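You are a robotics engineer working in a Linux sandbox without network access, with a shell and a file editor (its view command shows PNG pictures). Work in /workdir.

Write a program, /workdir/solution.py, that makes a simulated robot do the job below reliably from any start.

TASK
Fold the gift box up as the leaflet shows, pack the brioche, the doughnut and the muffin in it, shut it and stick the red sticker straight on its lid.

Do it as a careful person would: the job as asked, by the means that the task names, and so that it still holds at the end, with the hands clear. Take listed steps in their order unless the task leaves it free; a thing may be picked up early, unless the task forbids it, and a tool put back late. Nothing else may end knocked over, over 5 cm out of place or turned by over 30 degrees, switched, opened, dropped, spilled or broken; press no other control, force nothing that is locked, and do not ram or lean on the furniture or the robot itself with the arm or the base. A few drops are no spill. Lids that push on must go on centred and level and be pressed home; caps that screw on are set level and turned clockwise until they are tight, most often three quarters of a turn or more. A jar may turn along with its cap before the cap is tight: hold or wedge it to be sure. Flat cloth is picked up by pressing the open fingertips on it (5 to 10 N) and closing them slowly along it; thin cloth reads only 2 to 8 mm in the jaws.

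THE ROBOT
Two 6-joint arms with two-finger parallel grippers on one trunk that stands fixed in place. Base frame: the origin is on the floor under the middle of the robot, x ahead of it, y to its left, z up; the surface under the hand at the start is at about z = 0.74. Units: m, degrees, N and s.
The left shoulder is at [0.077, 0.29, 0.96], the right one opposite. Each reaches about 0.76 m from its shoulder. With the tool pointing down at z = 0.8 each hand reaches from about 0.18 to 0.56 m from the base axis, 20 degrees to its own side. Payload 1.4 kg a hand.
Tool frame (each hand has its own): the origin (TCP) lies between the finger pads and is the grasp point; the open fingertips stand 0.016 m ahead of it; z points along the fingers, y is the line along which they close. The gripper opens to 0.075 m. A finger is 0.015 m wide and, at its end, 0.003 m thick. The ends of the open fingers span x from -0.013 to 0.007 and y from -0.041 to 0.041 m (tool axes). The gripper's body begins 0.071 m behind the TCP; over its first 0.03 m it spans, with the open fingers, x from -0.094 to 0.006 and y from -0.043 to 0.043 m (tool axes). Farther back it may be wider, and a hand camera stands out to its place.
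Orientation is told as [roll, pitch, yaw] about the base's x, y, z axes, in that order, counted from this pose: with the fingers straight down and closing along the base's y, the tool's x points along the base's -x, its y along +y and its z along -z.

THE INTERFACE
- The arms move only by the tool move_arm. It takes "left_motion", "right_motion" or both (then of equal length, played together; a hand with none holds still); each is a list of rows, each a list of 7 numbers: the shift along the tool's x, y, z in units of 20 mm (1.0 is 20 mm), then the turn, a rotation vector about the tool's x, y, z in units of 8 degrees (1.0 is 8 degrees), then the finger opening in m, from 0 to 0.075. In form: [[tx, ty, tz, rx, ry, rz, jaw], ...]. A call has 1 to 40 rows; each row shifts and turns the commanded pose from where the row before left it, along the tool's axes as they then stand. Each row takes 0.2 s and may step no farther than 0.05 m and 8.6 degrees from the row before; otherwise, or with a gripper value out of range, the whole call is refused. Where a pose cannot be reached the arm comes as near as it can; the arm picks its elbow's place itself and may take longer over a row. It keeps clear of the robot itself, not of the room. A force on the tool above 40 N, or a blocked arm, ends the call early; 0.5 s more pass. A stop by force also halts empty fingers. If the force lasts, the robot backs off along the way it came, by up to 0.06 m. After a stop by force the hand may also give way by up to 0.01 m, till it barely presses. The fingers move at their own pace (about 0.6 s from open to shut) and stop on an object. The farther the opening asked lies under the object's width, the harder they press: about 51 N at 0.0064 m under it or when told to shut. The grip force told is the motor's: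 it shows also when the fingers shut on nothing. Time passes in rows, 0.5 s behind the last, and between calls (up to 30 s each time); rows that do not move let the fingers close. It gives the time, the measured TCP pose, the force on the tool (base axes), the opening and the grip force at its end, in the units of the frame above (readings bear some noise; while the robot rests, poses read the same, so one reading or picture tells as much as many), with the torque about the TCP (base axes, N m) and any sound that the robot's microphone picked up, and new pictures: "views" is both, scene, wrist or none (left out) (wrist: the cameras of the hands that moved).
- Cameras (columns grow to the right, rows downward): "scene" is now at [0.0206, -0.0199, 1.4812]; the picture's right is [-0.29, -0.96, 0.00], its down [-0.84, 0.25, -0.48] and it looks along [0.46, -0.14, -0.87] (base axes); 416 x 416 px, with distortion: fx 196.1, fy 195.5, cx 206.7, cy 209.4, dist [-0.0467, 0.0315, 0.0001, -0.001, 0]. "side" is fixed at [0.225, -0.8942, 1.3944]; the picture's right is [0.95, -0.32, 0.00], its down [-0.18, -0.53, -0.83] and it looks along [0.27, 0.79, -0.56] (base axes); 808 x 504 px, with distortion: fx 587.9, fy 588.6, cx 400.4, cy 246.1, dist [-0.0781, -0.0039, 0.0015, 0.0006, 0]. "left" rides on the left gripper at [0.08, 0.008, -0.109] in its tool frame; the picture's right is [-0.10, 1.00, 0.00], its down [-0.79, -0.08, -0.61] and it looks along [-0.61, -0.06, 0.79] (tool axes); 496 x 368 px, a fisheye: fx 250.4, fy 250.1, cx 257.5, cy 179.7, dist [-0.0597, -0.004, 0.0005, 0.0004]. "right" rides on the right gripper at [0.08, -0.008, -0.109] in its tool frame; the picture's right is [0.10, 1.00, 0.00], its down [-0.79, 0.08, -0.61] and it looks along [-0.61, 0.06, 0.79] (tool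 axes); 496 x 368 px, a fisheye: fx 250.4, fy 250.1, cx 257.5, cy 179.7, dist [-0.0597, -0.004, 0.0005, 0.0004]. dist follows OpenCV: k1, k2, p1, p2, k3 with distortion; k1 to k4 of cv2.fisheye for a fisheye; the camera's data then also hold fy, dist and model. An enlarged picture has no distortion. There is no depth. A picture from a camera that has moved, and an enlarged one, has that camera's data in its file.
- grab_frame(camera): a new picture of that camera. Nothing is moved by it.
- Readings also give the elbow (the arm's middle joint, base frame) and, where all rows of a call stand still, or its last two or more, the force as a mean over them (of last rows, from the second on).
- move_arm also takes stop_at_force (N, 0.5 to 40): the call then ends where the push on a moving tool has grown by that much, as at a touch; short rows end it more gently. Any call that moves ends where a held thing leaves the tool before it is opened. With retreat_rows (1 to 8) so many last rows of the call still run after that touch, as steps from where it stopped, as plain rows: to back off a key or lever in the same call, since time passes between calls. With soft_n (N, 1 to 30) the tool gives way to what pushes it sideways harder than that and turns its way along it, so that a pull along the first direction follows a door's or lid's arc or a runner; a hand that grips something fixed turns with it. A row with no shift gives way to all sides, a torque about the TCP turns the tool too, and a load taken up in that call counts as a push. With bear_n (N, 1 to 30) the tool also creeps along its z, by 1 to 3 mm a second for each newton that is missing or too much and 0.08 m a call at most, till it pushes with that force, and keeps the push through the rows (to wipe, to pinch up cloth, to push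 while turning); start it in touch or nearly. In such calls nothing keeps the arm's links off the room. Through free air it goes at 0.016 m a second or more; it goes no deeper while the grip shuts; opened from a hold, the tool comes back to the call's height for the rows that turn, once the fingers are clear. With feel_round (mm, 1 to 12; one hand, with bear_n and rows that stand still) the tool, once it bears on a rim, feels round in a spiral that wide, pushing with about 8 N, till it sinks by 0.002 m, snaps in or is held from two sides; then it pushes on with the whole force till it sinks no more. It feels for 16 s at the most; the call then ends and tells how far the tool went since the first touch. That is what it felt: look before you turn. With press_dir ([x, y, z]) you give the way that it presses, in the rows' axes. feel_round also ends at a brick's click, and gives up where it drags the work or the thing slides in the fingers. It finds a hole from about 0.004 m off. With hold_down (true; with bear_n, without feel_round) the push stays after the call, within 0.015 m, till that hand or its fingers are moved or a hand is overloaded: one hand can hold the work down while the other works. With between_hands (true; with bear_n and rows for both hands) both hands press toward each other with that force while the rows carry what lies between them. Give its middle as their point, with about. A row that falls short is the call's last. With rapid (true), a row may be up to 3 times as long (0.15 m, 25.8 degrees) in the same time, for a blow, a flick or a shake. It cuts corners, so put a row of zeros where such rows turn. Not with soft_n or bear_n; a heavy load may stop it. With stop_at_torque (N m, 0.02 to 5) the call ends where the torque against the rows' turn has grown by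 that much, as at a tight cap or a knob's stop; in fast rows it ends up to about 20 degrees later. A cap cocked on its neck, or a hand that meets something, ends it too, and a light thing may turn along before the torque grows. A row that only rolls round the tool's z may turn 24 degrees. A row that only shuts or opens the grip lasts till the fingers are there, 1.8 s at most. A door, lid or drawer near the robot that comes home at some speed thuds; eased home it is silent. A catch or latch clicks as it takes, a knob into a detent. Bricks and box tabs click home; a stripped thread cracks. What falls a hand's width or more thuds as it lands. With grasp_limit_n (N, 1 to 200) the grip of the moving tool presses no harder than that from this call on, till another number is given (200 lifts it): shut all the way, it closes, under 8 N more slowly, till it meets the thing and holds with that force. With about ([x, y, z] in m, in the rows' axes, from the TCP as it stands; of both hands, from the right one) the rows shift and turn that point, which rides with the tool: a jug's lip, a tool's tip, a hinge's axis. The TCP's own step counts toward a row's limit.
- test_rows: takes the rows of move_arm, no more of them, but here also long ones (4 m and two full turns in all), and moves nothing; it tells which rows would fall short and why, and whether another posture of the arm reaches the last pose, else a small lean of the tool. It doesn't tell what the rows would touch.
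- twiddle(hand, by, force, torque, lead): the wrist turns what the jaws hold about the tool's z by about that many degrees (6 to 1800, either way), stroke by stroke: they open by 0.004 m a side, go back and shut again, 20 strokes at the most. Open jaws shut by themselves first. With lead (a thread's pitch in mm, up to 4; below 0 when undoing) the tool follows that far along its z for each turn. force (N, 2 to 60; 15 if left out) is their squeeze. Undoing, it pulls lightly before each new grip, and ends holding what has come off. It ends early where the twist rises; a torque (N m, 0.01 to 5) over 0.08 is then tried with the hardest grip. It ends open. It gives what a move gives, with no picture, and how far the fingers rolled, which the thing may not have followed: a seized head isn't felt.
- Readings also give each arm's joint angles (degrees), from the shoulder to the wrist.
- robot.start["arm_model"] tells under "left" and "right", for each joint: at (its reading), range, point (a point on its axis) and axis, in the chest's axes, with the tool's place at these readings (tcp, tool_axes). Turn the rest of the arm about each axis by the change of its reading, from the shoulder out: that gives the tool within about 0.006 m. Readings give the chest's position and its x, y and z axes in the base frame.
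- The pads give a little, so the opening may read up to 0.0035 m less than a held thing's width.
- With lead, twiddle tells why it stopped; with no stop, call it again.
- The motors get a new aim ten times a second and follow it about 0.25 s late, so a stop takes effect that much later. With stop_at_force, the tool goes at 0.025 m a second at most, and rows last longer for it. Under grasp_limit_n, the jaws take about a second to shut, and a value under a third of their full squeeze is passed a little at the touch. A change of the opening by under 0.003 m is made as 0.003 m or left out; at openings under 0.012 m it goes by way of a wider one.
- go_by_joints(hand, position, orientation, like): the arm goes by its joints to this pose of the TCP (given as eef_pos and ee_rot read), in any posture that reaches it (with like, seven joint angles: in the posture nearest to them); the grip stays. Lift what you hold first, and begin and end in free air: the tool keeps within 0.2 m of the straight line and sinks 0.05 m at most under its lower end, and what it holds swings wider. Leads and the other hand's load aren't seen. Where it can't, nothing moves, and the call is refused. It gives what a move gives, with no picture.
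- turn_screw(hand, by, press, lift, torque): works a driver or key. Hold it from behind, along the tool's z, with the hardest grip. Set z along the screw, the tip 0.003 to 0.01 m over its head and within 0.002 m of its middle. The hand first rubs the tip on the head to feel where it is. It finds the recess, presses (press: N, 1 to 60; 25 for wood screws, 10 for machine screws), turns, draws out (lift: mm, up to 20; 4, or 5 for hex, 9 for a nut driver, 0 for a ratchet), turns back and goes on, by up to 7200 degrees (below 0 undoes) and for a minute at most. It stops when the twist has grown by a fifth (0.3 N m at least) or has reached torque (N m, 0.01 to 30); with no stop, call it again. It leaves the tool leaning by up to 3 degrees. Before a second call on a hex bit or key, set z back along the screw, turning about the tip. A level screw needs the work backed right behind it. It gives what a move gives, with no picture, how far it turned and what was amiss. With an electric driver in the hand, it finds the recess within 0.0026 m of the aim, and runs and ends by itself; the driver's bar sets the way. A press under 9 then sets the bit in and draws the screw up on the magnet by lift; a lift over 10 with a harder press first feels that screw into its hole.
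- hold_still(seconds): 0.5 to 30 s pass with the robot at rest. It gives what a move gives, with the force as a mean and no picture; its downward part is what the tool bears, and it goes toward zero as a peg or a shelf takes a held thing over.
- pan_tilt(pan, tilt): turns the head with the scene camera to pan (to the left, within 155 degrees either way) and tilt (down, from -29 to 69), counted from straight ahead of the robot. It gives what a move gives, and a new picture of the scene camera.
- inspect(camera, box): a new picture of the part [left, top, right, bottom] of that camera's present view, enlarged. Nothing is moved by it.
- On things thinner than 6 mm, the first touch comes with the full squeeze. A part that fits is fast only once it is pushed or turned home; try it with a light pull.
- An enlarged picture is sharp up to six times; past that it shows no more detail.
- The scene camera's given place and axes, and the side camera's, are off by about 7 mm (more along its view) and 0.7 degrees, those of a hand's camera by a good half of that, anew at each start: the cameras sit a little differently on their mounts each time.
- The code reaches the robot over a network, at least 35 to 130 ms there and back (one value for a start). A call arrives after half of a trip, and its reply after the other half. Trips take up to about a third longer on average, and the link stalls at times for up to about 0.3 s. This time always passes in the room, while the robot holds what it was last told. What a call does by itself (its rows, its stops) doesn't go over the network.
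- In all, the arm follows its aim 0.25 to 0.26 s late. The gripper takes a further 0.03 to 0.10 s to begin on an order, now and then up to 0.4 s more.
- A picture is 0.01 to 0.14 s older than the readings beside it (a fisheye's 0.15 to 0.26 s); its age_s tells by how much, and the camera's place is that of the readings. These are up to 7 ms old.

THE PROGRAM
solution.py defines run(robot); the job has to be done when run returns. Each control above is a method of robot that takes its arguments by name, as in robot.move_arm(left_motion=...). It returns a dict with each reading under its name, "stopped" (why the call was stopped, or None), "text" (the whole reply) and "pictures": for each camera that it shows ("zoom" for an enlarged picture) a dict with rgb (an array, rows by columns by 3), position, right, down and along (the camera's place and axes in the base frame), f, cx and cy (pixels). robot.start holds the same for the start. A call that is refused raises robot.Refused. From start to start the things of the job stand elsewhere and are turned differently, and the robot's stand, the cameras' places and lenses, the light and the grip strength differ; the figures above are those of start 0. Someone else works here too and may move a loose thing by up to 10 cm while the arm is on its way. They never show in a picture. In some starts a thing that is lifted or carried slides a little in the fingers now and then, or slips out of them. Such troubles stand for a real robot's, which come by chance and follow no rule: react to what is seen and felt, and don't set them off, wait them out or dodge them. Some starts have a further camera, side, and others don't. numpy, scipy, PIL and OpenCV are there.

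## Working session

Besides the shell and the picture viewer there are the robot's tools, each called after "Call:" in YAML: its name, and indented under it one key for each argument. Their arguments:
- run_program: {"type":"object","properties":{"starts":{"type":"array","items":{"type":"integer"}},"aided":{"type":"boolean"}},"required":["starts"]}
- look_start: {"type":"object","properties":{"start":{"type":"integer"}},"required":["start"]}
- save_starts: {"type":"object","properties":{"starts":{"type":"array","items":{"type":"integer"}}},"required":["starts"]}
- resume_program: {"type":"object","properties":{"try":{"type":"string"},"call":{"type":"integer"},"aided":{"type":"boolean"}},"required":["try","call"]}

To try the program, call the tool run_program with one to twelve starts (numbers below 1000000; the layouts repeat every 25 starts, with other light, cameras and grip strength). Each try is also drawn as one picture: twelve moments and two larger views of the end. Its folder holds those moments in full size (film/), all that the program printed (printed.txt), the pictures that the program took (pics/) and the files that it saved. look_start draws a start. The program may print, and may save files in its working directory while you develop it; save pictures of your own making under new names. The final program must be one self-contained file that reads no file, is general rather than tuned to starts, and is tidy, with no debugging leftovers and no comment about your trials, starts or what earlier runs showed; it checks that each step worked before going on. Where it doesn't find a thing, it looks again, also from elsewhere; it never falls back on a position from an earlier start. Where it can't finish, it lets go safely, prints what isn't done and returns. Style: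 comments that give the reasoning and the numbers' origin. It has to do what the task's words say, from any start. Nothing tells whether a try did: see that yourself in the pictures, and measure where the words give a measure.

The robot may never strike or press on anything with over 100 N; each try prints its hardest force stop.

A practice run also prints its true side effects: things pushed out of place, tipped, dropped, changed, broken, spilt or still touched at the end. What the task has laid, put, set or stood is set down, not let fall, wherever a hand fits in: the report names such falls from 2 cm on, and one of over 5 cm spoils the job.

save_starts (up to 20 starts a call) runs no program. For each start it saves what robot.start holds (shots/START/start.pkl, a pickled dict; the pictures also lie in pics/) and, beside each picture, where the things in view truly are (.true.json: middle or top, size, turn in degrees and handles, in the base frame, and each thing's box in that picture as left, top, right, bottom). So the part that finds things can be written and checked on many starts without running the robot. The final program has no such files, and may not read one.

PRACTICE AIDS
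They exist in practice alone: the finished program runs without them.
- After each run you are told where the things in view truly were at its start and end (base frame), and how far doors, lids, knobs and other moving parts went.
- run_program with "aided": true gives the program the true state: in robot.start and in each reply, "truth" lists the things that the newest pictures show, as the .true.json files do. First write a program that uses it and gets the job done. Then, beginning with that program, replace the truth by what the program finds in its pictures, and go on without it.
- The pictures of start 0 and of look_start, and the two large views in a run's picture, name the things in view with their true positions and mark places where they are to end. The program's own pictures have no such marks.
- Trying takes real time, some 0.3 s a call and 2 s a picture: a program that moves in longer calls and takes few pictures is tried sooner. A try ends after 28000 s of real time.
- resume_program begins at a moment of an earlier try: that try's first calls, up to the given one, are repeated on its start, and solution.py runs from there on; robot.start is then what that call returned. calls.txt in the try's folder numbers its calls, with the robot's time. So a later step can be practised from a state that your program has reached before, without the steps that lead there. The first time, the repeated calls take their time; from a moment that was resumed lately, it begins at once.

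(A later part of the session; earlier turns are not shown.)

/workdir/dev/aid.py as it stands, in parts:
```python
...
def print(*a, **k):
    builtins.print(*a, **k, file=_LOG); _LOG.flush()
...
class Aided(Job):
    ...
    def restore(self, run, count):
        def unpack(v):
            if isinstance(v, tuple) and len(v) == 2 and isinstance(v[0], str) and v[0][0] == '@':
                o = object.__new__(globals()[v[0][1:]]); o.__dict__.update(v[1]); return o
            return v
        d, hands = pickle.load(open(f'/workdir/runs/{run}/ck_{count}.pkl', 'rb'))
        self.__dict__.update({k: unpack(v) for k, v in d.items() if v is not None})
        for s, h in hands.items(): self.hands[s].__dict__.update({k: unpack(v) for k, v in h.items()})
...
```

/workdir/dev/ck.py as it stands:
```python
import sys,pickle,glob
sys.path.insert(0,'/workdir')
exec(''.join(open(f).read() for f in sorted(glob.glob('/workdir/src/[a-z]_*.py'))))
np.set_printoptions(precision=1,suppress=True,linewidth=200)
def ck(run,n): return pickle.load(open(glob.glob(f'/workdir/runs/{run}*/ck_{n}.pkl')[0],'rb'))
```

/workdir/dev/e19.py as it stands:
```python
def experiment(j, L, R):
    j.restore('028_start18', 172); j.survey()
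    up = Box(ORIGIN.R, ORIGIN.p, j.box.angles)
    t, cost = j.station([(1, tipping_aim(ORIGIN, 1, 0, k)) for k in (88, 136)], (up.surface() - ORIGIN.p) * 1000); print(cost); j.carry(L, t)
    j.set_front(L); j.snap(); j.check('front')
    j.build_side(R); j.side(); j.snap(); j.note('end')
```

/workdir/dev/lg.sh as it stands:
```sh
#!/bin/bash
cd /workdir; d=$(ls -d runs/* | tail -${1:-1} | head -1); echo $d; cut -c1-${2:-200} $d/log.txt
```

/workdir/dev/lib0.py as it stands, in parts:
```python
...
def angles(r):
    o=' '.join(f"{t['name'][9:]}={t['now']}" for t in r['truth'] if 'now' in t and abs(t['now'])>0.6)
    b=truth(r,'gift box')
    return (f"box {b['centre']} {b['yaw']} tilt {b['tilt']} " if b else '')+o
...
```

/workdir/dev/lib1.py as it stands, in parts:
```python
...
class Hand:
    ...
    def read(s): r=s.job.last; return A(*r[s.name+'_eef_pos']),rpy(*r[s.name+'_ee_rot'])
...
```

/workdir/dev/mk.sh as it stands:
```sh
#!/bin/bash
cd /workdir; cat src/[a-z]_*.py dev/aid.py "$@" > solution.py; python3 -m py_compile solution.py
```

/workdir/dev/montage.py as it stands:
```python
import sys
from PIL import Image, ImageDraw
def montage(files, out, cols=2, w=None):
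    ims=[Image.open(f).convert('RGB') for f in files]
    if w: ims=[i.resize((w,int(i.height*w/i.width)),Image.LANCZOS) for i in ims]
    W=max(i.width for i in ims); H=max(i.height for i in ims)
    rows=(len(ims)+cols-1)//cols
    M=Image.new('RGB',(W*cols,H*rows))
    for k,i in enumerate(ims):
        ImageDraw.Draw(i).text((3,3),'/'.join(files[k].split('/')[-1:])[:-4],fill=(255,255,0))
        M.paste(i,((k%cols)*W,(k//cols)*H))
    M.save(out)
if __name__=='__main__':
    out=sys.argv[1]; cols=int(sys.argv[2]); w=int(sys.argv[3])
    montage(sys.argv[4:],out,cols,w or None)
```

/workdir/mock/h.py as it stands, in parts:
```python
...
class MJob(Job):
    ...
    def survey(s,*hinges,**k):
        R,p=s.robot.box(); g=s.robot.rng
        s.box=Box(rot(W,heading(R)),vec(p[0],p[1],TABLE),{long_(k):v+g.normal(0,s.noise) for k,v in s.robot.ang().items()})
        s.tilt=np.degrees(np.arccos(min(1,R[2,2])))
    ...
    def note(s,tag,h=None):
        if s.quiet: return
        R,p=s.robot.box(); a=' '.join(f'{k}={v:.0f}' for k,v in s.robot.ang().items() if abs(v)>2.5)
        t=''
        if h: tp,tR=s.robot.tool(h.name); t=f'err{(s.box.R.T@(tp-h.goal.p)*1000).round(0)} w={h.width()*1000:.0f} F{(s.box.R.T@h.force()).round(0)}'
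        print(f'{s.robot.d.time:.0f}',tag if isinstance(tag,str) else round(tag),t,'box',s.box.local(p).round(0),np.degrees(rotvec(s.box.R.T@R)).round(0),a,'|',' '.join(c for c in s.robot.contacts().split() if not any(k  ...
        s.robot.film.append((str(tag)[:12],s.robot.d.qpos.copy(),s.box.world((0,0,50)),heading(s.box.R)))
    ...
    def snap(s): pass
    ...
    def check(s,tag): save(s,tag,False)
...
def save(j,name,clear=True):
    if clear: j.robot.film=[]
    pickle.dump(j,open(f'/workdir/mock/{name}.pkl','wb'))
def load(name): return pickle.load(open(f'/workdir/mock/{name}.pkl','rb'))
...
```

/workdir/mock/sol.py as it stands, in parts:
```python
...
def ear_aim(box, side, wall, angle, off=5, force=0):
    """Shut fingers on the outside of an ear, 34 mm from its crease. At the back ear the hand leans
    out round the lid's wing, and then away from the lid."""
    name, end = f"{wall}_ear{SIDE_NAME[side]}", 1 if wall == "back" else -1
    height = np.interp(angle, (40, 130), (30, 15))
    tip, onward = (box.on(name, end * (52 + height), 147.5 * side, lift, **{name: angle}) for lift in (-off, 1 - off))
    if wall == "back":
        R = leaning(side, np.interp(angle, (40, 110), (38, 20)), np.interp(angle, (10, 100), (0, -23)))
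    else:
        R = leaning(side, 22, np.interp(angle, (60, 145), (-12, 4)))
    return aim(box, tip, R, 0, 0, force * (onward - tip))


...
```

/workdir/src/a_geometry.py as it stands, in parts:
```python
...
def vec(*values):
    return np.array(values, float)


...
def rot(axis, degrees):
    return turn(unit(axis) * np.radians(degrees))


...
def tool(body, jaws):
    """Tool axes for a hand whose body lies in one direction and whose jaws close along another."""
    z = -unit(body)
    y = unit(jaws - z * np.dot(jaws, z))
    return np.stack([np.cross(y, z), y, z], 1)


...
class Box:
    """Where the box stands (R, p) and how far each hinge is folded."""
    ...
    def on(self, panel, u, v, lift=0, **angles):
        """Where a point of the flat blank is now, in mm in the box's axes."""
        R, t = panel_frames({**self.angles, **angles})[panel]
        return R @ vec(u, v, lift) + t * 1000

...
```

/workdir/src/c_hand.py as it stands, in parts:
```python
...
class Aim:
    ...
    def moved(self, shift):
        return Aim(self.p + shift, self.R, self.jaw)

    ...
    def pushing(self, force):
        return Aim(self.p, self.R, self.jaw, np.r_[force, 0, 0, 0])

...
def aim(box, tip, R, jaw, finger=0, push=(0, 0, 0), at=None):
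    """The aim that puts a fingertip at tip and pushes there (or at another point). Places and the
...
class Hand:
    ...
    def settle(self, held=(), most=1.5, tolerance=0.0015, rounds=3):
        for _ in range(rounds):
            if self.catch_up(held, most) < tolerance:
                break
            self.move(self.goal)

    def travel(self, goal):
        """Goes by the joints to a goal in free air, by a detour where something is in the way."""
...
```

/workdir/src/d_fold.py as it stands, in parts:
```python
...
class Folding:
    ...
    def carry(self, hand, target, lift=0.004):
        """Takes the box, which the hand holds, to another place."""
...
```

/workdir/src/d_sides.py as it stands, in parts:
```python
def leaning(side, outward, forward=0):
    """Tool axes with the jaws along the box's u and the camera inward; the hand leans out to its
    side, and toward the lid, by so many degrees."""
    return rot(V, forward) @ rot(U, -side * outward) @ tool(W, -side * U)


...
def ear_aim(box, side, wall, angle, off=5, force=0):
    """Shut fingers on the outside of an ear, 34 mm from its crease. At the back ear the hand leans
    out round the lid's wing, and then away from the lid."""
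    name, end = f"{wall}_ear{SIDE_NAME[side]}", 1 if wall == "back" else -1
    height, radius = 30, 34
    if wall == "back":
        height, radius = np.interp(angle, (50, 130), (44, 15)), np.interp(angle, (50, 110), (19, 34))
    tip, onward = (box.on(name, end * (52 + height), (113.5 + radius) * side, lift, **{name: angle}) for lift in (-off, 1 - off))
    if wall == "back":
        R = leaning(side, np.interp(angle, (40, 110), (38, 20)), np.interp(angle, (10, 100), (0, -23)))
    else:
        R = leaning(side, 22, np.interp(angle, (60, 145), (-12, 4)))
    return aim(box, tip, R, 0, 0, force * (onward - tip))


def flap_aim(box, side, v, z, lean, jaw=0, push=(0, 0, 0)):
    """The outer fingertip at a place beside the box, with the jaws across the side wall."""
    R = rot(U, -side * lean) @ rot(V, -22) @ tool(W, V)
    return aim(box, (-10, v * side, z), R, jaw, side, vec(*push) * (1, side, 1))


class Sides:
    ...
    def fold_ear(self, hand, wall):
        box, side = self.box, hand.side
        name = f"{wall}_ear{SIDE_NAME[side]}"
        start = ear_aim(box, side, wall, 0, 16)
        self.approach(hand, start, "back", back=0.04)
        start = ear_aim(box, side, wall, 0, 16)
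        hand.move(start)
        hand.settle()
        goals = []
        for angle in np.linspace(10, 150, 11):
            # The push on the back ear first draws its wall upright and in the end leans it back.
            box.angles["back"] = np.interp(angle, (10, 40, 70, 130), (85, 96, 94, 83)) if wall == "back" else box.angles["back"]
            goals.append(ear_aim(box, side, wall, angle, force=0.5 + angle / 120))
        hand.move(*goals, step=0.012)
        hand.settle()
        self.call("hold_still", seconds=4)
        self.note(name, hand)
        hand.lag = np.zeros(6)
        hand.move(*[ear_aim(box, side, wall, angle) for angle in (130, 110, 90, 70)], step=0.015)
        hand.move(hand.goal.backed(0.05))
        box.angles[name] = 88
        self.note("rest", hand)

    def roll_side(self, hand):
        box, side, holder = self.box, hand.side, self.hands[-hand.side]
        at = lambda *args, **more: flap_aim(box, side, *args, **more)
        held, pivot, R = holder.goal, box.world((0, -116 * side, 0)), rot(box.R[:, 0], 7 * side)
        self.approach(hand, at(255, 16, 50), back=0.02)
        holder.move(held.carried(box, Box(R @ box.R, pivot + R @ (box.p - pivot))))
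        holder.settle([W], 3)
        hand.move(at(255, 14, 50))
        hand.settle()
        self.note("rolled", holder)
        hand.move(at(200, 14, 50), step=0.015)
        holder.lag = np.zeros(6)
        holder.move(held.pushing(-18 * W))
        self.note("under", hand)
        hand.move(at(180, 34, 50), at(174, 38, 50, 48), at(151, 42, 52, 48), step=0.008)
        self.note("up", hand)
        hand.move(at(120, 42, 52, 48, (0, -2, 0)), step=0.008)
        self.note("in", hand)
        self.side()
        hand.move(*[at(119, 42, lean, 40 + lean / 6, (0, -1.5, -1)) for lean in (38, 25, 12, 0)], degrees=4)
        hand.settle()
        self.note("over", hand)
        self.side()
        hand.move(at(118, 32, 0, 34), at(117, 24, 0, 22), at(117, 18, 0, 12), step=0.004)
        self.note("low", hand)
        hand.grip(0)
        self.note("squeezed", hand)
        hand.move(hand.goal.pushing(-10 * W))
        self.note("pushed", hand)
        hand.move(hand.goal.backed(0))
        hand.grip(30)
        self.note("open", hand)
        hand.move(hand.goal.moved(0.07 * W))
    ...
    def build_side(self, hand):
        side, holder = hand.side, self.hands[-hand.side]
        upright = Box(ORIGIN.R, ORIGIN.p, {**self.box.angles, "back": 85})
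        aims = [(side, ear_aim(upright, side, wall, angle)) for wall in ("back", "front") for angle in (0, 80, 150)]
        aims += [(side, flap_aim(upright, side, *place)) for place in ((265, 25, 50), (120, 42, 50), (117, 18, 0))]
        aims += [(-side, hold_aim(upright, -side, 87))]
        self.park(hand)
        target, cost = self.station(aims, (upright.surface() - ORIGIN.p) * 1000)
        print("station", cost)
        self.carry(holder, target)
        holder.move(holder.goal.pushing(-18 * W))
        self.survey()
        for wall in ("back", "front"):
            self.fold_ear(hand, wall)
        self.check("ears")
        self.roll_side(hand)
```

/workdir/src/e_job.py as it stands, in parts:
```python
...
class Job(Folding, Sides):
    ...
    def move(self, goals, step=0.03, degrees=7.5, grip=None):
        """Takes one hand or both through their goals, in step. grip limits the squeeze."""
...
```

Call:
resume_program:
  try: "028_start18"
  call: 172
  aided: true

```text
start 18: the program ran to its end; ended at 376 s after 66 calls; force stops 0; side effects: gift box front is still touched; picture: runs/034_start18/film.png
truly, at the start (base frame, m): gift box middle [0.347, -0.084, 0.741], turned -59.0 degrees; brioche middle [0.295, 0.195, 0.757]; gift box inside top [0.35, -0.082, 0.742], turned -59.0 degrees; doughnut middle [0.386, 0.196, 0.758]; muffin middle [0.475, 0.192, 0.758]; red sticker middle [0.473, -0.453, 0.815], turned -110.0 degrees; gift box left back ear middle [0.343, 0.073, 0.741], turned to 0.0 degrees (shut 90.0, open 0.0); gift box left inner wall middle [0.241, 0.09, 0.741], turned to 0.0 degrees (shut 90.0, open 0.0); gift box left wall top middle [0.256, 0.065, 0.741], turned to 0.0 degrees (shut 90.0, open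 0.0); cocoa bun packet middle [0.355, -0.74, 0.819], turned -90.0 degrees; gift box left outer wall middle [0.272, 0.039, 0.741], turned to 0.0 degrees (shut 90.0, open 0.0); gift box left lid wing middle [0.417, 0.108, 0.741], turned to 0.0 degrees (shut 90.0, open 0.0); label feeder middle [0.518, -0.469, 0.777], turned -110.0 degrees; sugared bun packet middle [0.445, -0.74, 0.819], turned -85.0 degrees; gift box left front ear middle [0.209, -0.009, 0.741], turned to -0.0 degrees (shut 90.0, open 0.0); gift box back wall middle [0.415, -0.043, 0.741], turned to -0.0 degrees (shut 90.0, open 0.0)
truly, at the end (base frame, m): gift box middle [0.347, -0.093, 0.741], turned -92.0 degrees; brioche middle [0.295, 0.195, 0.757]; gift box inside top [0.351, -0.094, 0.742], turned -92.0 degrees; doughnut middle [0.386, 0.196, 0.758]; muffin middle [0.475, 0.192, 0.758]; red sticker middle [0.473, -0.453, 0.815], turned -110.0 degrees; gift box front wall middle [0.295, -0.092, 0.769], turned to 88.9 degrees (shut 90.0, open 0.0); gift box right lid wing middle [0.41, -0.224, 0.848], turned to 1.1 degrees (shut 90.0, open 0.0); gift box left front ear middle [0.299, 0.044, 0.767], turned to -0.7 degrees (shut 90.0, open 0.0); gift box right front ear middle [0.29, -0.228, 0.767], turned to -1.2 degrees (shut 90.0, open 0.0); gift box right inner wall middle [0.342, -0.278, 0.771], turned to 3.2 degrees (shut 90.0, open 0.0); gift box right back ear middle [0.398, -0.231, 0.767], turned to 1.3 degrees (shut 90.0, open 0.0); gift box right outer wall middle [0.343, -0.237, 0.741], turned to 0.0 degrees (shut 90.0, open 0.0); gift box right wall top middle [0.342, -0.266, 0.743], turned to 64.6 degrees (shut 90.0, open 0.0); gift box left outer wall middle [0.352, 0.051, 0.741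], turned to 0.7 degrees (shut 90.0, open 0.0); gift box back wall middle [0.403, -0.095, 0.769], turned to 82.0 degrees (shut 90.0, open 0.0)
truly, parts that move: gift box left back ear turns from 90 (shut) to 0 (open) degrees: 0 at the start, 0 to 0.1 on the way, 0.1 at the end; gift box left inner wall turns from 90 (shut) to 0 (open) degrees: 0 at the start, -0.2 to 0 on the way, -0.2 at the end; gift box left wall top turns from 90 (shut) to 0 (open) degrees: 0 at the start, -0.4 to 3.3 on the way, 1.3 at the end; gift box left outer wall turns from 90 (shut) to 0 (open) degrees: 0 at the start, -0.5 to 2.2 on the way, 0.7 at the end; gift box left lid wing turns from 90 (shut) to 0 (open) degrees: 0 at the start, 0 to 1.4 on the way, 1.3 at the end; gift box left front ear turns from 90 (shut) to 0 (open) degrees: -0 at the start, -4.5 to 0.7 on the way, -0.7 at the end; gift box back wall turns from 90 (shut) to 0 (open) degrees: -0 at the start, -0 to 83.9 on the way, 82 at the end; gift box front wall turns from 90 (shut) to 0 (open) degrees: 89 at the start, 81.1 to 138.8 on the way, 88.9 at the end
```

```bash
cd /workdir && dev/lg.sh | tail -n +8
```

```text
CHECKPOINT 188 front
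station 6.092068104351925
carried to [350. -95. 740.] 0.0
#203 327 back_ear_right err[26. -9. 17.] w=0.0 F[  4. -21.   8.] box[ 4. 42.  1.] 4 t0 front=88 back=64 beR=3
#205 330 rest err[-1. -0. -3.] w=0.0 F[-1.  1. -1.] box[-0. 40.  1.] 2 t0 front=88 back=84
   look right share 0.33 d [-8.5 -4.9  0.6] [ 0.5 -0.2 -0.8] sd [0.8 1.2 2.3] back=-4 beR=87
#213 343 front_ear_right err[-2. -0. -0.] w=0.0 F[-0.  0.  0.] box[-0. 39.  1.] 2 t0 front=88 back=84
#215 346 rest err[-1.  1. -1.] w=0.0 F[-1.  1. -0.] box[-0. 39.  1.] 2 t0 front=88 back=84
CHECKPOINT 215 ears
   look right share 0.38 d [-5.7  9.3 -3.8] [-0.8 -0.5 -1. ] sd [1.1 1.1 0.8] feR=89 beR=87
#220 354 rolled err[-1.  0.  1.] w=1.2 F[-1.  1.  3.] box[-0.  5. 15.] 1 t5 front=88 back=84 topL=3
#222 357 under err[ 1. -3. -1.] w=0.0 F[ 0. -1. -0.] box[-2.  7.  1.] 0 t0 front=89 back=84 innerR=13 topR=14
#223 360 up err[ 3. -4. -2.] w=47.8 F[ 0. -2. -0.] box[-2.  7.  1.] 0 t0 front=89 back=82 innerR=12 topR=90
#224 361 in err[-1.  3.  2.] w=47.8 F[ 1. -0. -1.] box[-2.  7.  1.] 0 t0 front=89 back=82 innerR=11 topR=128
#229 368 over err[-2. -0. -1.] w=38.8 F[-1. -1. -0.] box[-2.  7.  1.] 0 t0 front=89 back=82 innerR=3 topR=65
#231 370 low err[ 1. -8.  1.] w=12.0 F[1. 1. 1.] box[-2.  7.  1.] 0 t0 front=89 back=82 innerR=3 topR=65
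#232 372 squeezed err[-0. -7.  1.] w=0.0 F[0. 1. 1.] box[-2.  7.  1.] 0 t0 front=89 back=82 innerR=3 topR=65
#233 373 pushed err[-23. -14. -13.] w=0.0 F[ 0. -1.  1.] box[-2.  7.  1.] 0 t0 front=89 back=82 innerR=3 topR=65
#235 375 open err[-2. -7. -0.] w=30.0 F[1. 0. 1.] box[-2.  7.  1.] 0 t0 front=89 back=82 innerR=3 topR=65
#236 376 rest err[-2. -8. -1.] w=30.0 F[-0. -0. -1.] box[-2.  7.  1.] 0 t0 front=89 back=82 innerR=3 topR=65
#238 376 end  box[-2.  7.  1.] 0 t0 front=89 back=82 innerR=3 topR=65
```

```bash
cd /workdir/mock && cat > t4.py <<'E'
from h import *
import traceback
j=load('s3'); L,R=j.hands[1],j.hands[-1]; j.nc=110; j.skip=('pad','table','front|L')
j.roll_side=lambda h:None
mv=j.move
def slow(goals,**k):
    (h,path),=goals.items()
    if len(path)==11:
        for g in path: mv({h:[g]},**k); j.note('o',h)
    else: mv(goals,**k)
j.move=slow; j.check=lambda t:None
try: j.build_side(R)
except Trouble as e: print(traceback.format_exc()[-400:]); j.note('X')
E
python3 t4.py | head -16 | cut -c1-200
```

```text
station 5.0523563087311505
carried to [350. -95. 740.] 7.499999999999999
39 o err[-4.  6. -6.] w=-2 F[ 7. -2. -2.] box [-3.  0.  1.] [-0. -1. -0.] front=89 back=79 bearR=27 | bearR|Rfm0:4
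40 o err[-2.  4. -6.] w=-2 F[ 7. -2. -2.] box [-6.  0.  1.] [-0. -1. -1.] front=89 back=84 bearR=27 | bearR|Rfm0:2
41 o err[ 0.  2. -5.] w=-2 F[ 7. -2. -2.] box [-8.  0.  1.] [-0. -1. -1.] front=89 back=87 bearR=31 | bearR|Rfm0:2
41 o err[ 0.  1. -2.] w=-2 F[ 6. -5. -2.] box [-10.   0.   1.] [-0. -1. -1.] front=90 back=88 bearR=40 | bearR|Rfm0:2
42 o err[2. 0. 1.] w=-2 F[ 5. -6. -1.] box [-11.   1.  -0.] [-0. -0. -1.] front=89 back=89 bearR=52 | bearR|Rfm0:3
43 o err[ 4. -0.  4.] w=-2 F[ 5. -6.  0.] box [-12.   1.  -0.] [-0. -0. -1.] front=90 back=90 bearR=72 | bearR|Rfm0:3
44 o err[ 7. -2.  5.] w=-2 F[ 4. -7.  1.] box [-12.   1.  -0.] [-0. -0. -0.] front=90 back=88 bearR=91 | bearR|Rfp0:5 bearR|Rfm0:4
44 o err[10. -5.  5.] w=-2 F[ 4. -7.  0.] box [-12.   2.  -0.] [-0. -0. -0.] front=90 back=83 bearR=112 | bearR|Rfp0:5 bearR|Rfm0:2
45 o err[ 8. -5.  7.] w=-2 F[ 1. -6.  5.] box [-12.   3.  -0.] [-0. -0. -0.] front=90 back=76 bearR=130 | bearR|Rfp0:4
46 o err[ 2. -2.  4.] w=-2 F[-2. -4.  4.] box [-11.   3.  -0.] [-0.  0.  0.] front=90 back=72 bearR=142 | bearR|Rfp0:5
47 o err[-3. -1.  3.] w=-2 F[-5. -3.  4.] box [-11.   3.  -0.] [-0. -0.  0.] front=90 back=70 bearR=151 | bearR|Rfp0:3
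53 back_ear_right err[-3.  2.  2.] w=-2 F[-4. -1.  4.] box [-12.   4.  -0.] [-0. -0.  0.] front=90 back=68 bearR=152 | bearR|Rfp0:3
56 rest err[-6.  2. -6.] w=-2 F[-1.  2. -3.] box [-9.  6. -0.] [-0. -0.  0.] front=89 back=68 bearR=90 | bearR|Rfp0:2
60 o err[-7.  9.  0.] w=-2 F[-5.  1.  3.] box [-5.  9. -0.] [ 0. -0.  0.] front=88 back=68 bearR=90 | 
```

```bash
cd /workdir && ls runs/034_start18/film runs/034_start18/pics/*.png; sed -n 194,206p runs/034_start18/calls.txt; python3 - <<'E'
exec(open('/workdir/dev/ck.py').read())
d,h=ck('034',203); s=d['state']; print(s['text'][:1500]); print(h[-1]['error']*1000, d['box'][1]['angles'])
E
```

```text
runs/034_start18/pics/204_zoom.png
runs/034_start18/pics/205_zoom.png
runs/034_start18/pics/217_left.png
runs/034_start18/pics/221_zoom.png
runs/034_start18/pics/228_zoom.png
runs/034_start18/pics/230_right.png
runs/034_start18/pics/242_right.png
runs/034_start18/pics/253_right.png
runs/034_start18/pics/261_zoom.png
runs/034_start18/pics/267_zoom.png
runs/034_start18/pics/274_zoom.png
runs/034_start18/pics/275_zoom.png

runs/034_start18/film:
00_277s.png
01_292s.png
02_292s.png
03_307s.png
04_307s.png
05_327s.png
06_327s.png
07_345s.png
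08_345s.png
09_366s.png
10_366s.png
11_376s.png
194 309.4 s inspect
195 314.9 s move_arm
196 315.0 s grab_frame
197 316.1 s move_arm
198 316.9 s move_arm
199 320.2 s move_arm
200 321.0 s move_arm
201 321.8 s move_arm
202 322.6 s move_arm
203 327.2 s hold_still
204 329.1 s move_arm
205 330.2 s move_arm
206 331.6 s move_arm
clock: 327.2
left_eef_pos: [0.2968, -0.0026, 0.7806]
left_ee_rot: [0.9, -17.2, -90.1]
left_contact_force: [1.0, 7.4, 26.1]
left_mean force: [1.16, 7.59, 25.6]
left_ft_torque: [-0.69, -0.11, 0.16]
left_gripper_width: 0.0012
left_grasp_force: 55.1
left_joint angles: [51.6, 32.6, 0.0, 110.0, 23.2, 80.1, -37.2]
left_elbow: [0.161, 0.1732, 1.182]
right_eef_pos: [0.3954, -0.1998, 0.7812]
right_ee_rot: [27.0, 21.0, -87.5]
right_contact_force: [3.0, -21.3, 8.1]
right_mean force: [2.52, -21.45, 8.25]
right_ft_torque: [2.93, 0.71, 1.13]
right_gripper_width: 0.0
right_grasp_force: 42.0
right_joint angles: [0.6, 24.4, 0.0, 146.0, -18.4, 70.5, 98.1]
right_elbow: [0.1891, -0.299, 1.2]
chest position: [-0.0003, -0.0002, 0.9603]
chest axes: [[1.0, 0.0, 0.0004], [0.0, 1.0, 0.0003], [-0.0004, -0.0003, 1.0]]
head pan, tilt: [0.0, 64.0]
[ -8.1  -5.9   2.2  -3.5 -23.2  15.9   1.5  -4.2   3.8   6.9 -12.1 -14.3] {'front': 87.3, 'back': np.float64(83.0), 'lid': -0.5, 'tuck': 0.6, 'front_ear_left': -0.8, 'back_ear_left': 0.1, 'outer_left': 0.5, 'top_left': -0.2, 'inner_left': -0.2, 'wing_left': 1.3, 'front_ear_right': -1.2, 'back_ear_right': 1.4, 'outer_right': 0.7, 'top_right': -0.1, 'inner_right': 0.0, 'wing_right': 1.4}
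```

```bash
cd /workdir && python3 - <<'E'
from PIL import Image
im=Image.open('runs/034_start18/film/05_327s.png'); print(im.size); w,h=im.size
im.crop((int(w*.36),int(h*.35),int(w*.76),int(h*.65))).resize((1000,750),Image.LANCZOS).save('dev/m1.png')
E
python3 dev/montage.py dev/m.png 2 700 dev/m1.png runs/034_start18/pics/230_right.png
```

```text
(640, 400)
```

View /workdir/dev/m.png

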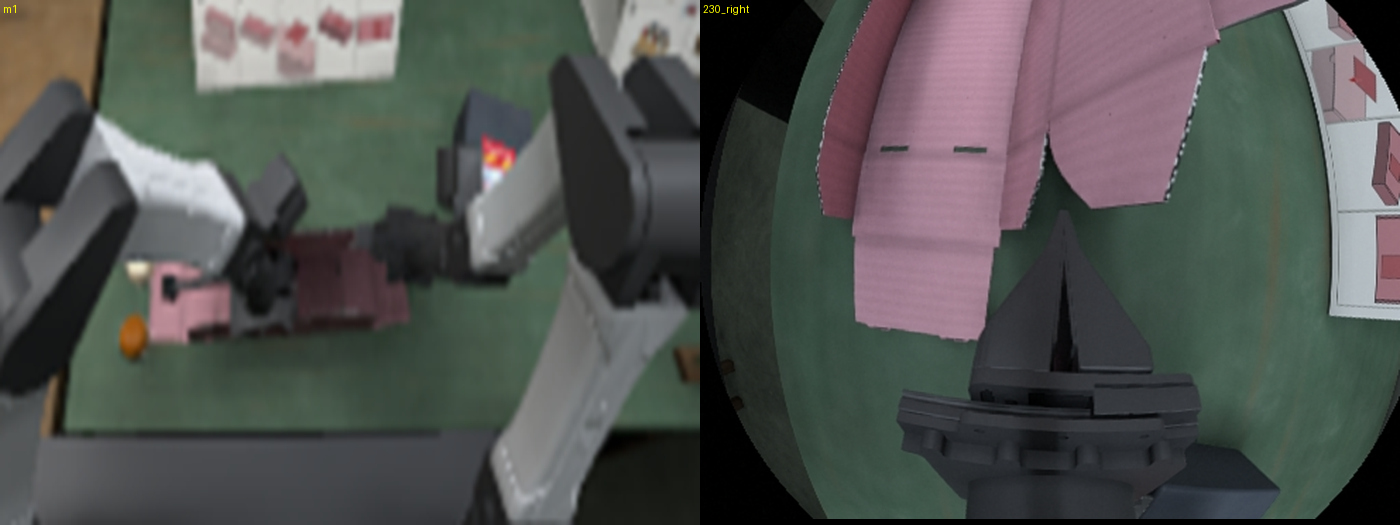

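```bash
cd /workdir && python3 - <<'E'
s=open('src/d_sides.py').read()
a=s.index('    height, radius = 30, 34'); b=s.index('    if wall == "back":\n        R = leaning')
s=s[:a]+'''    height = np.interp(angle, (40, 130), (30, 15))
    tip, onward = (box.on(name, end * (52 + height), 147.5 * side, lift, **{name: angle}) for lift in (-off, 1 - off))
'''+s[b:]
s=s.replace('np.interp(angle, (10, 40, 70, 130), (85, 96, 94, 83))','np.interp(angle, (10, 40, 100, 150), (78, 86, 86, 80))')
open('src/d_sides.py','w').write(s)
E
dev/mk.sh dev/e19.py
```

```text
(no output)
```

Call:
resume_program:
  try: "028_start18"
  call: 172
  aided: true

```text
start 18: the program ran to its end; ended at 384 s after 69 calls; force stops 0; side effects: gift box front is still touched; picture: runs/035_start18/film.png
truly, at the start (base frame, m): gift box middle [0.347, -0.084, 0.741], turned -59.0 degrees; brioche middle [0.295, 0.195, 0.757]; gift box inside top [0.35, -0.082, 0.742], turned -59.0 degrees; doughnut middle [0.386, 0.196, 0.758]; muffin middle [0.475, 0.192, 0.758]; red sticker middle [0.473, -0.453, 0.815], turned -110.0 degrees; gift box left back ear middle [0.343, 0.073, 0.741], turned to 0.0 degrees (shut 90.0, open 0.0); gift box left inner wall middle [0.241, 0.09, 0.741], turned to 0.0 degrees (shut 90.0, open 0.0); gift box left wall top middle [0.256, 0.065, 0.741], turned to 0.0 degrees (shut 90.0, open 0.0); cocoa bun packet middle [0.355, -0.74, 0.819], turned -90.0 degrees; gift box left outer wall middle [0.272, 0.039, 0.741], turned to 0.0 degrees (shut 90.0, open 0.0); gift box left lid wing middle [0.417, 0.108, 0.741], turned to 0.0 degrees (shut 90.0, open 0.0); label feeder middle [0.518, -0.469, 0.777], turned -110.0 degrees; sugared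 bun packet middle [0.445, -0.74, 0.819], turned -85.0 degrees; gift box left front ear middle [0.209, -0.009, 0.741], turned to -0.0 degrees (shut 90.0, open 0.0); gift box back wall middle [0.415, -0.043, 0.741], turned to -0.0 degrees (shut 90.0, open 0.0)
truly, at the end (base frame, m): gift box middle [0.347, -0.075, 0.742], turned -91.0 degrees; brioche middle [0.295, 0.195, 0.757]; gift box inside top [0.351, -0.075, 0.743], turned -91.0 degrees; doughnut middle [0.386, 0.196, 0.758]; muffin middle [0.475, 0.192, 0.758]; red sticker middle [0.473, -0.453, 0.815], turned -110.0 degrees; gift box right inner wall middle [0.344, -0.201, 0.803], turned to 72.3 degrees (shut 90.0, open 0.0); gift box right wall top middle [0.343, -0.225, 0.789], turned to 30.2 degrees (shut 90.0, open 0.0); gift box front wall middle [0.294, -0.073, 0.77], turned to 88.9 degrees (shut 90.0, open 0.0); gift box right front ear middle [0.314, -0.188, 0.769], turned to 87.1 degrees (shut 90.0, open 0.0); gift box right outer wall middle [0.344, -0.208, 0.765], turned to 51.6 degrees (shut 90.0, open 0.0); gift box left front ear middle [0.297, 0.063, 0.767], turned to -0.9 degrees (shut 90.0, open 0.0); gift box right back ear middle [0.379, -0.192, 0.772], turned to 82.6 degrees (shut 90.0, open 0.0); gift box right lid wing middle [0.415, -0.204, 0.849], turned to 1.3 degrees (shut 90.0, open 0.0); gift box left outer wall middle [0.35, 0.069, 0.741], turned to 0.8 degrees (shut 90.0, open 0.0); gift box back wall middle [0.404, -0.076, 0.769], turned to 79.6 degrees (shut 90.0, open 0.0)
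truly, parts that move: gift box left back ear turns from 90 (shut) to 0 (open) degrees: 0 at the start, 0 to 0.1 on the way, 0.1 at the end; gift box left inner wall turns from 90 (shut) to 0 (open) degrees: 0 at the start, -0.2 to 0.1 on the way, 0.1 at the end; gift box left wall top turns from 90 (shut) to 0 (open) degrees: 0 at the start, -0.4 to 2.9 on the way, 1.3 at the end; gift box left outer wall turns from 90 (shut) to 0 (open) degrees: 0 at the start, -0.5 to 2.1 on the way, 0.8 at the end; gift box left lid wing turns from 90 (shut) to 0 (open) degrees: 0 at the start, 0 to 1.4 on the way, 1.3 at the end; gift box left front ear turns from 90 (shut) to 0 (open) degrees: -0 at the start, -4.4 to 0.7 on the way, -0.9 at the end; gift box back wall turns from 90 (shut) to 0 (open) degrees: -0 at the start, -0 to 79.6 on the way, 79.6 at the end; gift box front wall turns from 90 (shut) to 0 (open) degrees: 89 at the start, 81.2 to 138.9 on the way, 88.9 at the end
```

```bash
cd /workdir && dev/lg.sh | tail -n +8
```

```text
CHECKPOINT 188 front
station 6.3020729434873495
carried to [350. -80. 740.] 0.0
#203 328 back_ear_right err[-1. -0. -1.] w=0.0 F[-0.  1. -0.] box[0. 0. 1.] 0 t0 front=87 back=75 beR=144
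#205 331 rest err[-2.  0. -3.] w=0.0 F[-1.  1. -0.] box[0. 0. 1.] 0 t0 front=87 back=75 beR=83
#215 345 front_ear_right err[-1.  0. -0.] w=0.0 F[0. 0. 0.] box[0. 0. 1.] 0 t0 front=87 back=75 feR=152 beR=83
#217 348 rest err[-2.  0. -1.] w=0.0 F[ 0.  1. -1.] box[0. 0. 1.] 0 t0 front=87 back=75 feR=87 beR=83
CHECKPOINT 217 ears
#222 356 rolled err[ 1. -0.  1.] w=1.2 F[ 0. -0.  1.] box[-0.  1. 14.] 0 t5 front=87 back=75 topL=3 feR=87 beR=83
#224 359 under err[ 1. -2. -2.] w=0.0 F[ 1. -2. -0.] box[-3. 14.  1.] 1 t0 front=89 back=75 feR=87 beR=83 innerR=6 outerR=11 topR=6
#225 362 up err[-2.  1. -1.] w=47.8 F[ 1. -2.  0.] box[-3. 14.  1.] 1 t0 front=89 back=75 feR=89 beR=86 innerR=5 outerR=78 topR=6
#226 363 in err[-4.  4.  3.] w=47.8 F[ 1. -2.  0.] box[-3. 14.  1.] 1 t0 front=89 back=75 feR=90 beR=91 innerR=13 outerR=90 topR=22
#231 370 over err[ 1.  5. -0.] w=39.0 F[-0.  2.  0.] box[-3. 14.  1.] 1 t0 front=89 back=76 feR=89 beR=89 innerR=73 outerR=88 topR=56
   !! ['stopped in row 9 (right hand): the held thing left the tool; the commanded pose is now the measured one']
#234 375 low err[ 6. 11. 10.] w=12.4 F[-3.  0. 11.] box[-2. 14.  1.] 1 t0 front=89 back=77 feR=90 beR=89 innerR=118 outerR=90 topR=50
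#235 380 squeezed err[6. 9. 9.] w=6.2 F[-1.  1.  7.] box[-1. 14.  1.] 1 t0 front=89 back=79 feR=90 beR=90 innerR=123 outerR=90 topR=55
#236 381 pushed err[5. 9. 8.] w=6.2 F[-2.  1. 17.] box[-1. 14.  1.] 1 t0 front=89 back=79 feR=90 beR=90 innerR=122 outerR=90 topR=56
#238 383 open err[5. 6. 5.] w=30.0 F[0. 1. 2.] box[-1. 13.  1.] 1 t0 front=89 back=80 feR=90 beR=89 innerR=114 outerR=90 topR=50
#239 384 rest err[-2.  1. -5.] w=30.0 F[-1.  0. -1.] box[-2. 11.  2.] 1 t0 front=89 back=80 feR=87 beR=83 innerR=72 outerR=52 topR=30
#241 384 end  box[-2. 11.  2.] 1 t0 front=89 back=80 feR=87 beR=83 innerR=72 outerR=52 topR=30
```

```bash
cd /workdir && python3 - <<'E'
s=open('src/d_sides.py').read()
s=s.replace('''def flap_aim(''','''def nudge_aim(box, side, back, off=5):
    """Shut fingers behind the top of the open lid."""
    return aim(box, box.on("tuck", 238, 70 * side, -off, back=back, lid=0, tuck=0), leaning(side, 25), 0)


def flap_aim(''')
s=s.replace('rot(V, -22) @ tool(W, V)\n    return aim(box, (-10, v * side, z)','rot(V, -25) @ tool(W, V)\n    return aim(box, (-15, v * side, z)')
s=s.replace('''    def roll_side(''','''    def draw_lid(self, hand):
        """The lid's weight has opened the back wall, whose ear would then prop up the side's top."""
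        box, side = self.box, hand.side
        start = nudge_aim(box, side, box.angles["back"], 22)
        hand.travel(start.moved(0.04 * W))
        hand.move(start, *[nudge_aim(box, side, k) for k in (85, 92, 100)], step=0.012)
        hand.settle()
        self.note("drawn", hand)
        hand.move(nudge_aim(box, side, 83, 12), nudge_aim(box, side, 83, 12).moved(0.04 * W), step=0.012)
        box.angles.update(back=83, lid=6)
        self.note("rest", hand)

    def roll_side(''')
s=s.replace('holder.move(held.pushing(-18 * W))','holder.move(held, held, held, held.pushing(-18 * W))')
s=s.replace('''        self.check("ears")
''','''        self.check("ears")
        self.draw_lid(hand)
''')
s=s.replace('''        hand.move(at(118, 32, 0, 34), at(117, 24, 0, 22), at(117, 18, 0, 12), step=0.004)
''','''        hand.move(at(118, 32, 0, 36), at(118, 24, 0, 28), at(118, 16, 0, 20), step=0.005)
''')
open('src/d_sides.py','w').write(s)
E
cat > dev/e21.py <<'E'
def experiment(j, L, R):
    j.restore('035_start18', 217); j.survey()
    j.draw_lid(R); j.roll_side(R); j.side(); j.snap(); j.note('end')
E
dev/mk.sh dev/e21.py
```

```text
(no output)
```

Call:
resume_program:
  try: "035_start18"
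  call: 217
  aided: true

```text
start 18: the program ran to its end; ended at 364 s after 6 calls; force stops 0; side effects: gift box front is still touched; picture: runs/036_start18/film.png
truly, at the start (base frame, m): gift box middle [0.347, -0.084, 0.741], turned -59.0 degrees; brioche middle [0.295, 0.195, 0.757]; gift box inside top [0.35, -0.082, 0.742], turned -59.0 degrees; doughnut middle [0.386, 0.196, 0.758]; muffin middle [0.475, 0.192, 0.758]; red sticker middle [0.473, -0.453, 0.815], turned -110.0 degrees; gift box left back ear middle [0.343, 0.073, 0.741], turned to 0.0 degrees (shut 90.0, open 0.0); gift box left inner wall middle [0.241, 0.09, 0.741], turned to 0.0 degrees (shut 90.0, open 0.0); gift box left wall top middle [0.256, 0.065, 0.741], turned to 0.0 degrees (shut 90.0, open 0.0); cocoa bun packet middle [0.355, -0.74, 0.819], turned -90.0 degrees; gift box left outer wall middle [0.272, 0.039, 0.741], turned to 0.0 degrees (shut 90.0, open 0.0); gift box left lid wing middle [0.417, 0.108, 0.741], turned to 0.0 degrees (shut 90.0, open 0.0); label feeder middle [0.518, -0.469, 0.777], turned -110.0 degrees; sugared bun packet middle [0.445, -0.74, 0.819], turned -85.0 degrees; gift box left front ear middle [0.209, -0.009, 0.741], turned to -0.0 degrees (shut 90.0, open 0.0); gift box back wall middle [0.415, -0.043, 0.741], turned to -0.0 degrees (shut 90.0, open 0.0)
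truly, at the end (base frame, m): gift box middle [0.349, -0.086, 0.741], turned -92.0 degrees; brioche middle [0.295, 0.195, 0.757]; gift box inside top [0.353, -0.086, 0.742], turned -92.0 degrees; doughnut middle [0.386, 0.196, 0.758]; muffin middle [0.475, 0.192, 0.758]; red sticker middle [0.473, -0.453, 0.815], turned -110.0 degrees; gift box front wall middle [0.296, -0.084, 0.769], turned to 87.1 degrees (shut 90.0, open 0.0); gift box left front ear middle [0.3, 0.052, 0.767], turned to -0.8 degrees (shut 90.0, open 0.0); gift box right inner wall middle [0.342, -0.29, 0.741], turned to 0.0 degrees (shut 90.0, open 0.0); gift box left outer wall middle [0.354, 0.058, 0.741], turned to 0.6 degrees (shut 90.0, open 0.0); gift box right wall top middle [0.343, -0.26, 0.741], turned to -0.0 degrees (shut 90.0, open 0.0); gift box back wall middle [0.404, -0.088, 0.769], turned to 84.4 degrees (shut 90.0, open 0.0); gift box left wall top middle [0.355, 0.088, 0.742], turned to -0.1 degrees (shut 90.0, open 0.0); gift box left back ear middle [0.408, 0.048, 0.767], turned to 0.1 degrees (shut 90.0, open 0.0); gift box lid middle [0.41, -0.088, 0.847], turned to 1.4 degrees (shut 90.0, open 0.0); gift box right outer wall middle [0.344, -0.23, 0.741], turned to 0.0 degrees (shut 90.0, open 0.0)
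truly, parts that move: gift box left back ear turns from 90 (shut) to 0 (open) degrees: 0 at the start, -4.6 to 1.4 on the way, 0.1 at the end; gift box left inner wall turns from 90 (shut) to 0 (open) degrees: 0 at the start, -0.2 to 0 on the way, -0.2 at the end; gift box left wall top turns from 90 (shut) to 0 (open) degrees: 0 at the start, -0.4 to 0 on the way, -0.1 at the end; gift box left outer wall turns from 90 (shut) to 0 (open) degrees: 0 at the start, -2.9 to 2.1 on the way, 0.6 at the end; gift box left lid wing turns from 90 (shut) to 0 (open) degrees: 0 at the start, 0 to 1.4 on the way, 1.3 at the end; gift box left front ear turns from 90 (shut) to 0 (open) degrees: -0 at the start, -4.4 to 2.5 on the way, -0.8 at the end; gift box back wall turns from 90 (shut) to 0 (open) degrees: -0 at the start, -0 to 144.6 on the way, 84.4 at the end; gift box right front ear turns from 90 (shut) to 0 (open) degrees: -0 at the start, -1.3 to 158.6 on the way, 87.1 at the end
```

```bash
cd /workdir && dev/lg.sh
```

```text
runs/036_start18
#221 355 drawn err[-0. -0.  0.] w=0.0 F[ 2. -0.  0.] box[0. 0. 4.] 0 t3 front=90 back=92 lid=8 feR=87 beR=83
#222 358 rest err[-4.  2. -5.] w=0.0 F[ 0. -1. -0.] box[0. 0. 1.] 0 t0 front=87 back=84 feR=87 beR=83
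   !! ["right hand out of reach, approached as far as the arm can: row 23 (row 23: the arm would meet the robot's body; short by 0.003 m and 0.0 degrees)"]
back))
    ~~~~~~~~~~~^^^^^^^^^^^^^^^^^^^
  File "solution.py", line 627, in travel
    self.move(*goals, goal, step=0.048, degrees=8.4)
    ~~~~~~~~~^^^^^^^^^^^^^^^^^^^^^^^^^^^^^^^^^^^^^^^
  File "solution.py", line 557, in move
    self.job.move({self: goals}, **manner)
    ~~~~~~~~~~~~~^^^^^^^^^^^^^^^^^^^^^^^^^
  File "solution.py", line 1083, in move
    raise Trouble(f"an arm stopped: {why}")
<run_path>.Trouble: an arm stopped: out of reach

#223 364 X  box[0. 0. 1.] 0 t0 front=87 back=84 feR=87 beR=83
```

```bash
cd /workdir && python3 - <<'E'
s=open('src/d_sides.py').read()
s=s.replace('''        aims += [(side, flap_aim(upright, side, *place)) for place in ((265, 25, 50), (120, 42, 50), (117, 18, 0))]
''','''        aims += [(side, flap_aim(upright, side, *place)) for place in ((272, 28, 50), (200, 14, 50), (120, 42, 50), (117, 18, 0))]
        aims += [(side, nudge_aim(upright, side, 75, 22).moved(0.04 * W))]
''')
open('src/d_sides.py','w').write(s)
E
cat > dev/e21.py <<'E'
def experiment(j, L, R):
    j.restore('035_start18', 217); j.survey()
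    j.draw_lid(R)
    R.move(R.goal.moved(vec(0, -.06, 0)))
    j.carry(L, Box(j.box.R, j.box.p + vec(.025, 0, 0))); L.move(L.goal.pushing(-18 * W)); j.survey()
    j.roll_side(R); j.side(); j.snap(); j.note('end')
E
dev/mk.sh dev/e21.py
```

```text
(no output)
```

Call:
resume_program:
  try: "035_start18"
  call: 217
  aided: true

```text
start 18: the program ran to its end; ended at 391 s after 33 calls; force stops 0; side effects: gift box front is still touched; picture: runs/037_start18/film.png
truly, at the start (base frame, m): gift box middle [0.347, -0.084, 0.741], turned -59.0 degrees; brioche middle [0.295, 0.195, 0.757]; gift box inside top [0.35, -0.082, 0.742], turned -59.0 degrees; doughnut middle [0.386, 0.196, 0.758]; muffin middle [0.475, 0.192, 0.758]; red sticker middle [0.473, -0.453, 0.815], turned -110.0 degrees; gift box left back ear middle [0.343, 0.073, 0.741], turned to 0.0 degrees (shut 90.0, open 0.0); gift box left inner wall middle [0.241, 0.09, 0.741], turned to 0.0 degrees (shut 90.0, open 0.0); gift box left wall top middle [0.256, 0.065, 0.741], turned to 0.0 degrees (shut 90.0, open 0.0); cocoa bun packet middle [0.355, -0.74, 0.819], turned -90.0 degrees; gift box left outer wall middle [0.272, 0.039, 0.741], turned to 0.0 degrees (shut 90.0, open 0.0); gift box left lid wing middle [0.417, 0.108, 0.741], turned to 0.0 degrees (shut 90.0, open 0.0); label feeder middle [0.518, -0.469, 0.777], turned -110.0 degrees; sugared bun packet middle [0.445, -0.74, 0.819], turned -85.0 degrees; gift box left front ear middle [0.209, -0.009, 0.741], turned to -0.0 degrees (shut 90.0, open 0.0); gift box back wall middle [0.415, -0.043, 0.741], turned to -0.0 degrees (shut 90.0, open 0.0)
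truly, at the end (base frame, m): gift box middle [0.374, -0.075, 0.741], turned -91.0 degrees; brioche middle [0.295, 0.195, 0.757]; gift box inside top [0.378, -0.075, 0.742], turned -91.0 degrees; doughnut middle [0.386, 0.196, 0.758]; muffin middle [0.475, 0.192, 0.758]; red sticker middle [0.473, -0.453, 0.815], turned -110.0 degrees; gift box right inner wall middle [0.371, -0.201, 0.801], turned to 59.8 degrees (shut 90.0, open 0.0); gift box front wall middle [0.321, -0.074, 0.769], turned to 88.2 degrees (shut 90.0, open 0.0); gift box right front ear middle [0.341, -0.189, 0.768], turned to 87.1 degrees (shut 90.0, open 0.0); gift box left front ear middle [0.324, 0.062, 0.767], turned to -0.8 degrees (shut 90.0, open 0.0); gift box right outer wall middle [0.371, -0.209, 0.763], turned to 50.9 degrees (shut 90.0, open 0.0); gift box right back ear middle [0.404, -0.192, 0.77], turned to 82.6 degrees (shut 90.0, open 0.0); gift box right lid wing middle [0.435, -0.205, 0.849], turned to 1.3 degrees (shut 90.0, open 0.0); gift box left outer wall middle [0.377, 0.069, 0.741], turned to 0.8 degrees (shut 90.0, open 0.0); gift box back wall middle [0.43, -0.076, 0.769], turned to 83.0 degrees (shut 90.0, open 0.0); gift box left wall top middle [0.378, 0.099, 0.742], turned to 1.3 degrees (shut 90.0, open 0.0)
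truly, parts that move: gift box left back ear turns from 90 (shut) to 0 (open) degrees: 0 at the start, 0 to 0.1 on the way, 0.1 at the end; gift box left inner wall turns from 90 (shut) to 0 (open) degrees: 0 at the start, -0.2 to 0 on the way, -0.2 at the end; gift box left wall top turns from 90 (shut) to 0 (open) degrees: 0 at the start, -0.1 to 2.6 on the way, 1.3 at the end; gift box left outer wall turns from 90 (shut) to 0 (open) degrees: 0 at the start, 0 to 2.2 on the way, 0.8 at the end; gift box left lid wing turns from 90 (shut) to 0 (open) degrees: 0 at the start, 0 to 1.3 on the way, 1.3 at the end; gift box left front ear turns from 90 (shut) to 0 (open) degrees: -0 at the start, -0.8 to -0 on the way, -0.8 at the end; gift box back wall turns from 90 (shut) to 0 (open) degrees: -0 at the start, -0 to 92.1 on the way, 83 at the end; gift box front wall turns from 90 (shut) to 0 (open) degrees: 87.1 at the start, 87.1 to 89.5 on the way, 88.2 at the end
```

```bash
cd /workdir && dev/lg.sh
```

```text
runs/037_start18
#221 355 drawn err[ 0. -0. -0.] w=0.0 F[ 2. -0.  0.] box[0. 0. 3.] 0 t2 front=90 back=92 lid=9 feR=87 beR=83
#222 358 rest err[-5.  2. -4.] w=0.0 F[-0. -0.  1.] box[0. 0. 1.] 0 t0 front=87 back=84 feR=87 beR=83
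carried to [374. -86. 740.] -2.0
#232 370 rolled err[ 0. -0. -0.] w=1.2 F[ 1. -0.  2.] box[ 3.  2. 13.] 1 t5 front=88 back=83 topL=3 feR=87 beR=83
#234 373 under err[ 3. -1. -1.] w=0.0 F[ 0. -1. -0.] box[ 3. 11.  1.] 1 t0 front=89 back=82 feR=87 beR=83 innerR=6 outerR=12 topR=7
#235 376 up err[ 1.  2. -2.] w=47.8 F[ 1. -2. -1.] box[ 3. 11.  1.] 1 t0 front=89 back=81 feR=89 beR=87 innerR=4 outerR=80 topR=5
#236 377 in err[0. 4. 2.] w=47.8 F[-2. -1.  1.] box[ 3. 11.  1.] 1 t0 front=89 back=81 feR=90 beR=90 innerR=13 outerR=90 topR=29
#241 384 over err[2. 6. 0.] w=39.0 F[1. 1. 0.] box[ 3. 11.  1.] 1 t0 front=89 back=83 feR=89 beR=89 innerR=48 outerR=88 topR=80
#243 386 low err[2. 5. 3.] w=19.8 F[-1.  1. -0.] box[ 3. 11.  1.] 1 t0 front=89 back=83 feR=89 beR=89 innerR=84 outerR=89 topR=85
#244 387 squeezed err[2. 3. 3.] w=5.6 F[-1.  2.  3.] box[ 3. 10.  1.] 1 t0 front=88 back=83 feR=90 beR=89 innerR=108 outerR=90 topR=72
#245 388 pushed err[1. 3. 2.] w=5.6 F[-0.  3. 13.] box[ 3. 10.  1.] 1 t0 front=88 back=83 feR=90 beR=89 innerR=108 outerR=90 topR=72
#247 390 open err[0. 0. 2.] w=29.6 F[0. 1. 1.] box[ 3. 10.  1.] 1 t0 front=88 back=83 feR=89 beR=89 innerR=97 outerR=89 topR=71
#248 391 rest err[-9. -8. -6.] w=29.6 F[ 0. -0. -1.] box[ 3. 10.  1.] 1 t0 front=88 back=83 feR=87 beR=83 innerR=60 outerR=51 topR=45
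#250 391 end  box[ 3. 10.  1.] 1 t0 front=88 back=83 feR=87 beR=83 innerR=60 outerR=51 topR=45
```

```bash
cd /workdir && python3 - <<'E'
exec(open('/workdir/dev/ck.py').read())
d,h=ck('037',244); s=d['state']; print([l[:100] for l in s['text'].split('\n') if not l.startswith(('left_','right_'))][:8]); print([k for k in s if not k.startswith(('left_','right_'))])
for t in s['truth'][:3]: print(t)
from PIL import Image
im=Image.open('dev/blank_rect.png'); print(im.size)
E
grep -n "blank_rect" -B8 dev/*.py | head -40
```

```text
['clock: 386.8', "right joints allow a turn about the tool's z of: [100.0, -150.0]", 'chest position: [-0.0002, 0.0002, 0.9603]', 'chest axes: [[1.0, 0.0, 0.0002], [0.0, 1.0, -0.0002], [-0.0002, 0.0002, 1.0]]', 'head pan, tilt: [0.0, 64.0]']
['stopped', 'text', 'clock', "right joints allow a turn about the tool's z of", 'chest position', 'chest axes', 'head pan, tilt', 'truth']
{'name': 'gift box', 'centre': [0.374, -0.075, 0.741], 'size': [0.231, 0.104, 0.002], 'yaw': -91.0, 'tilt': 0, 'foot_top_z': [0.74, 0.742]}
{'name': 'brioche', 'centre': [0.295, 0.195, 0.757], 'corners': [[0.32, 0.195, 0.751], [0.295, 0.22, 0.754], [0.27, 0.195, 0.752], [0.295, 0.17, 0.751]], 'top_z': 0.776}
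{'name': 'gift box inside', 'top': [0.378, -0.075, 0.742], 'size': [0.192, 0.078], 'yaw': -91.0}
(1500, 1260)
```

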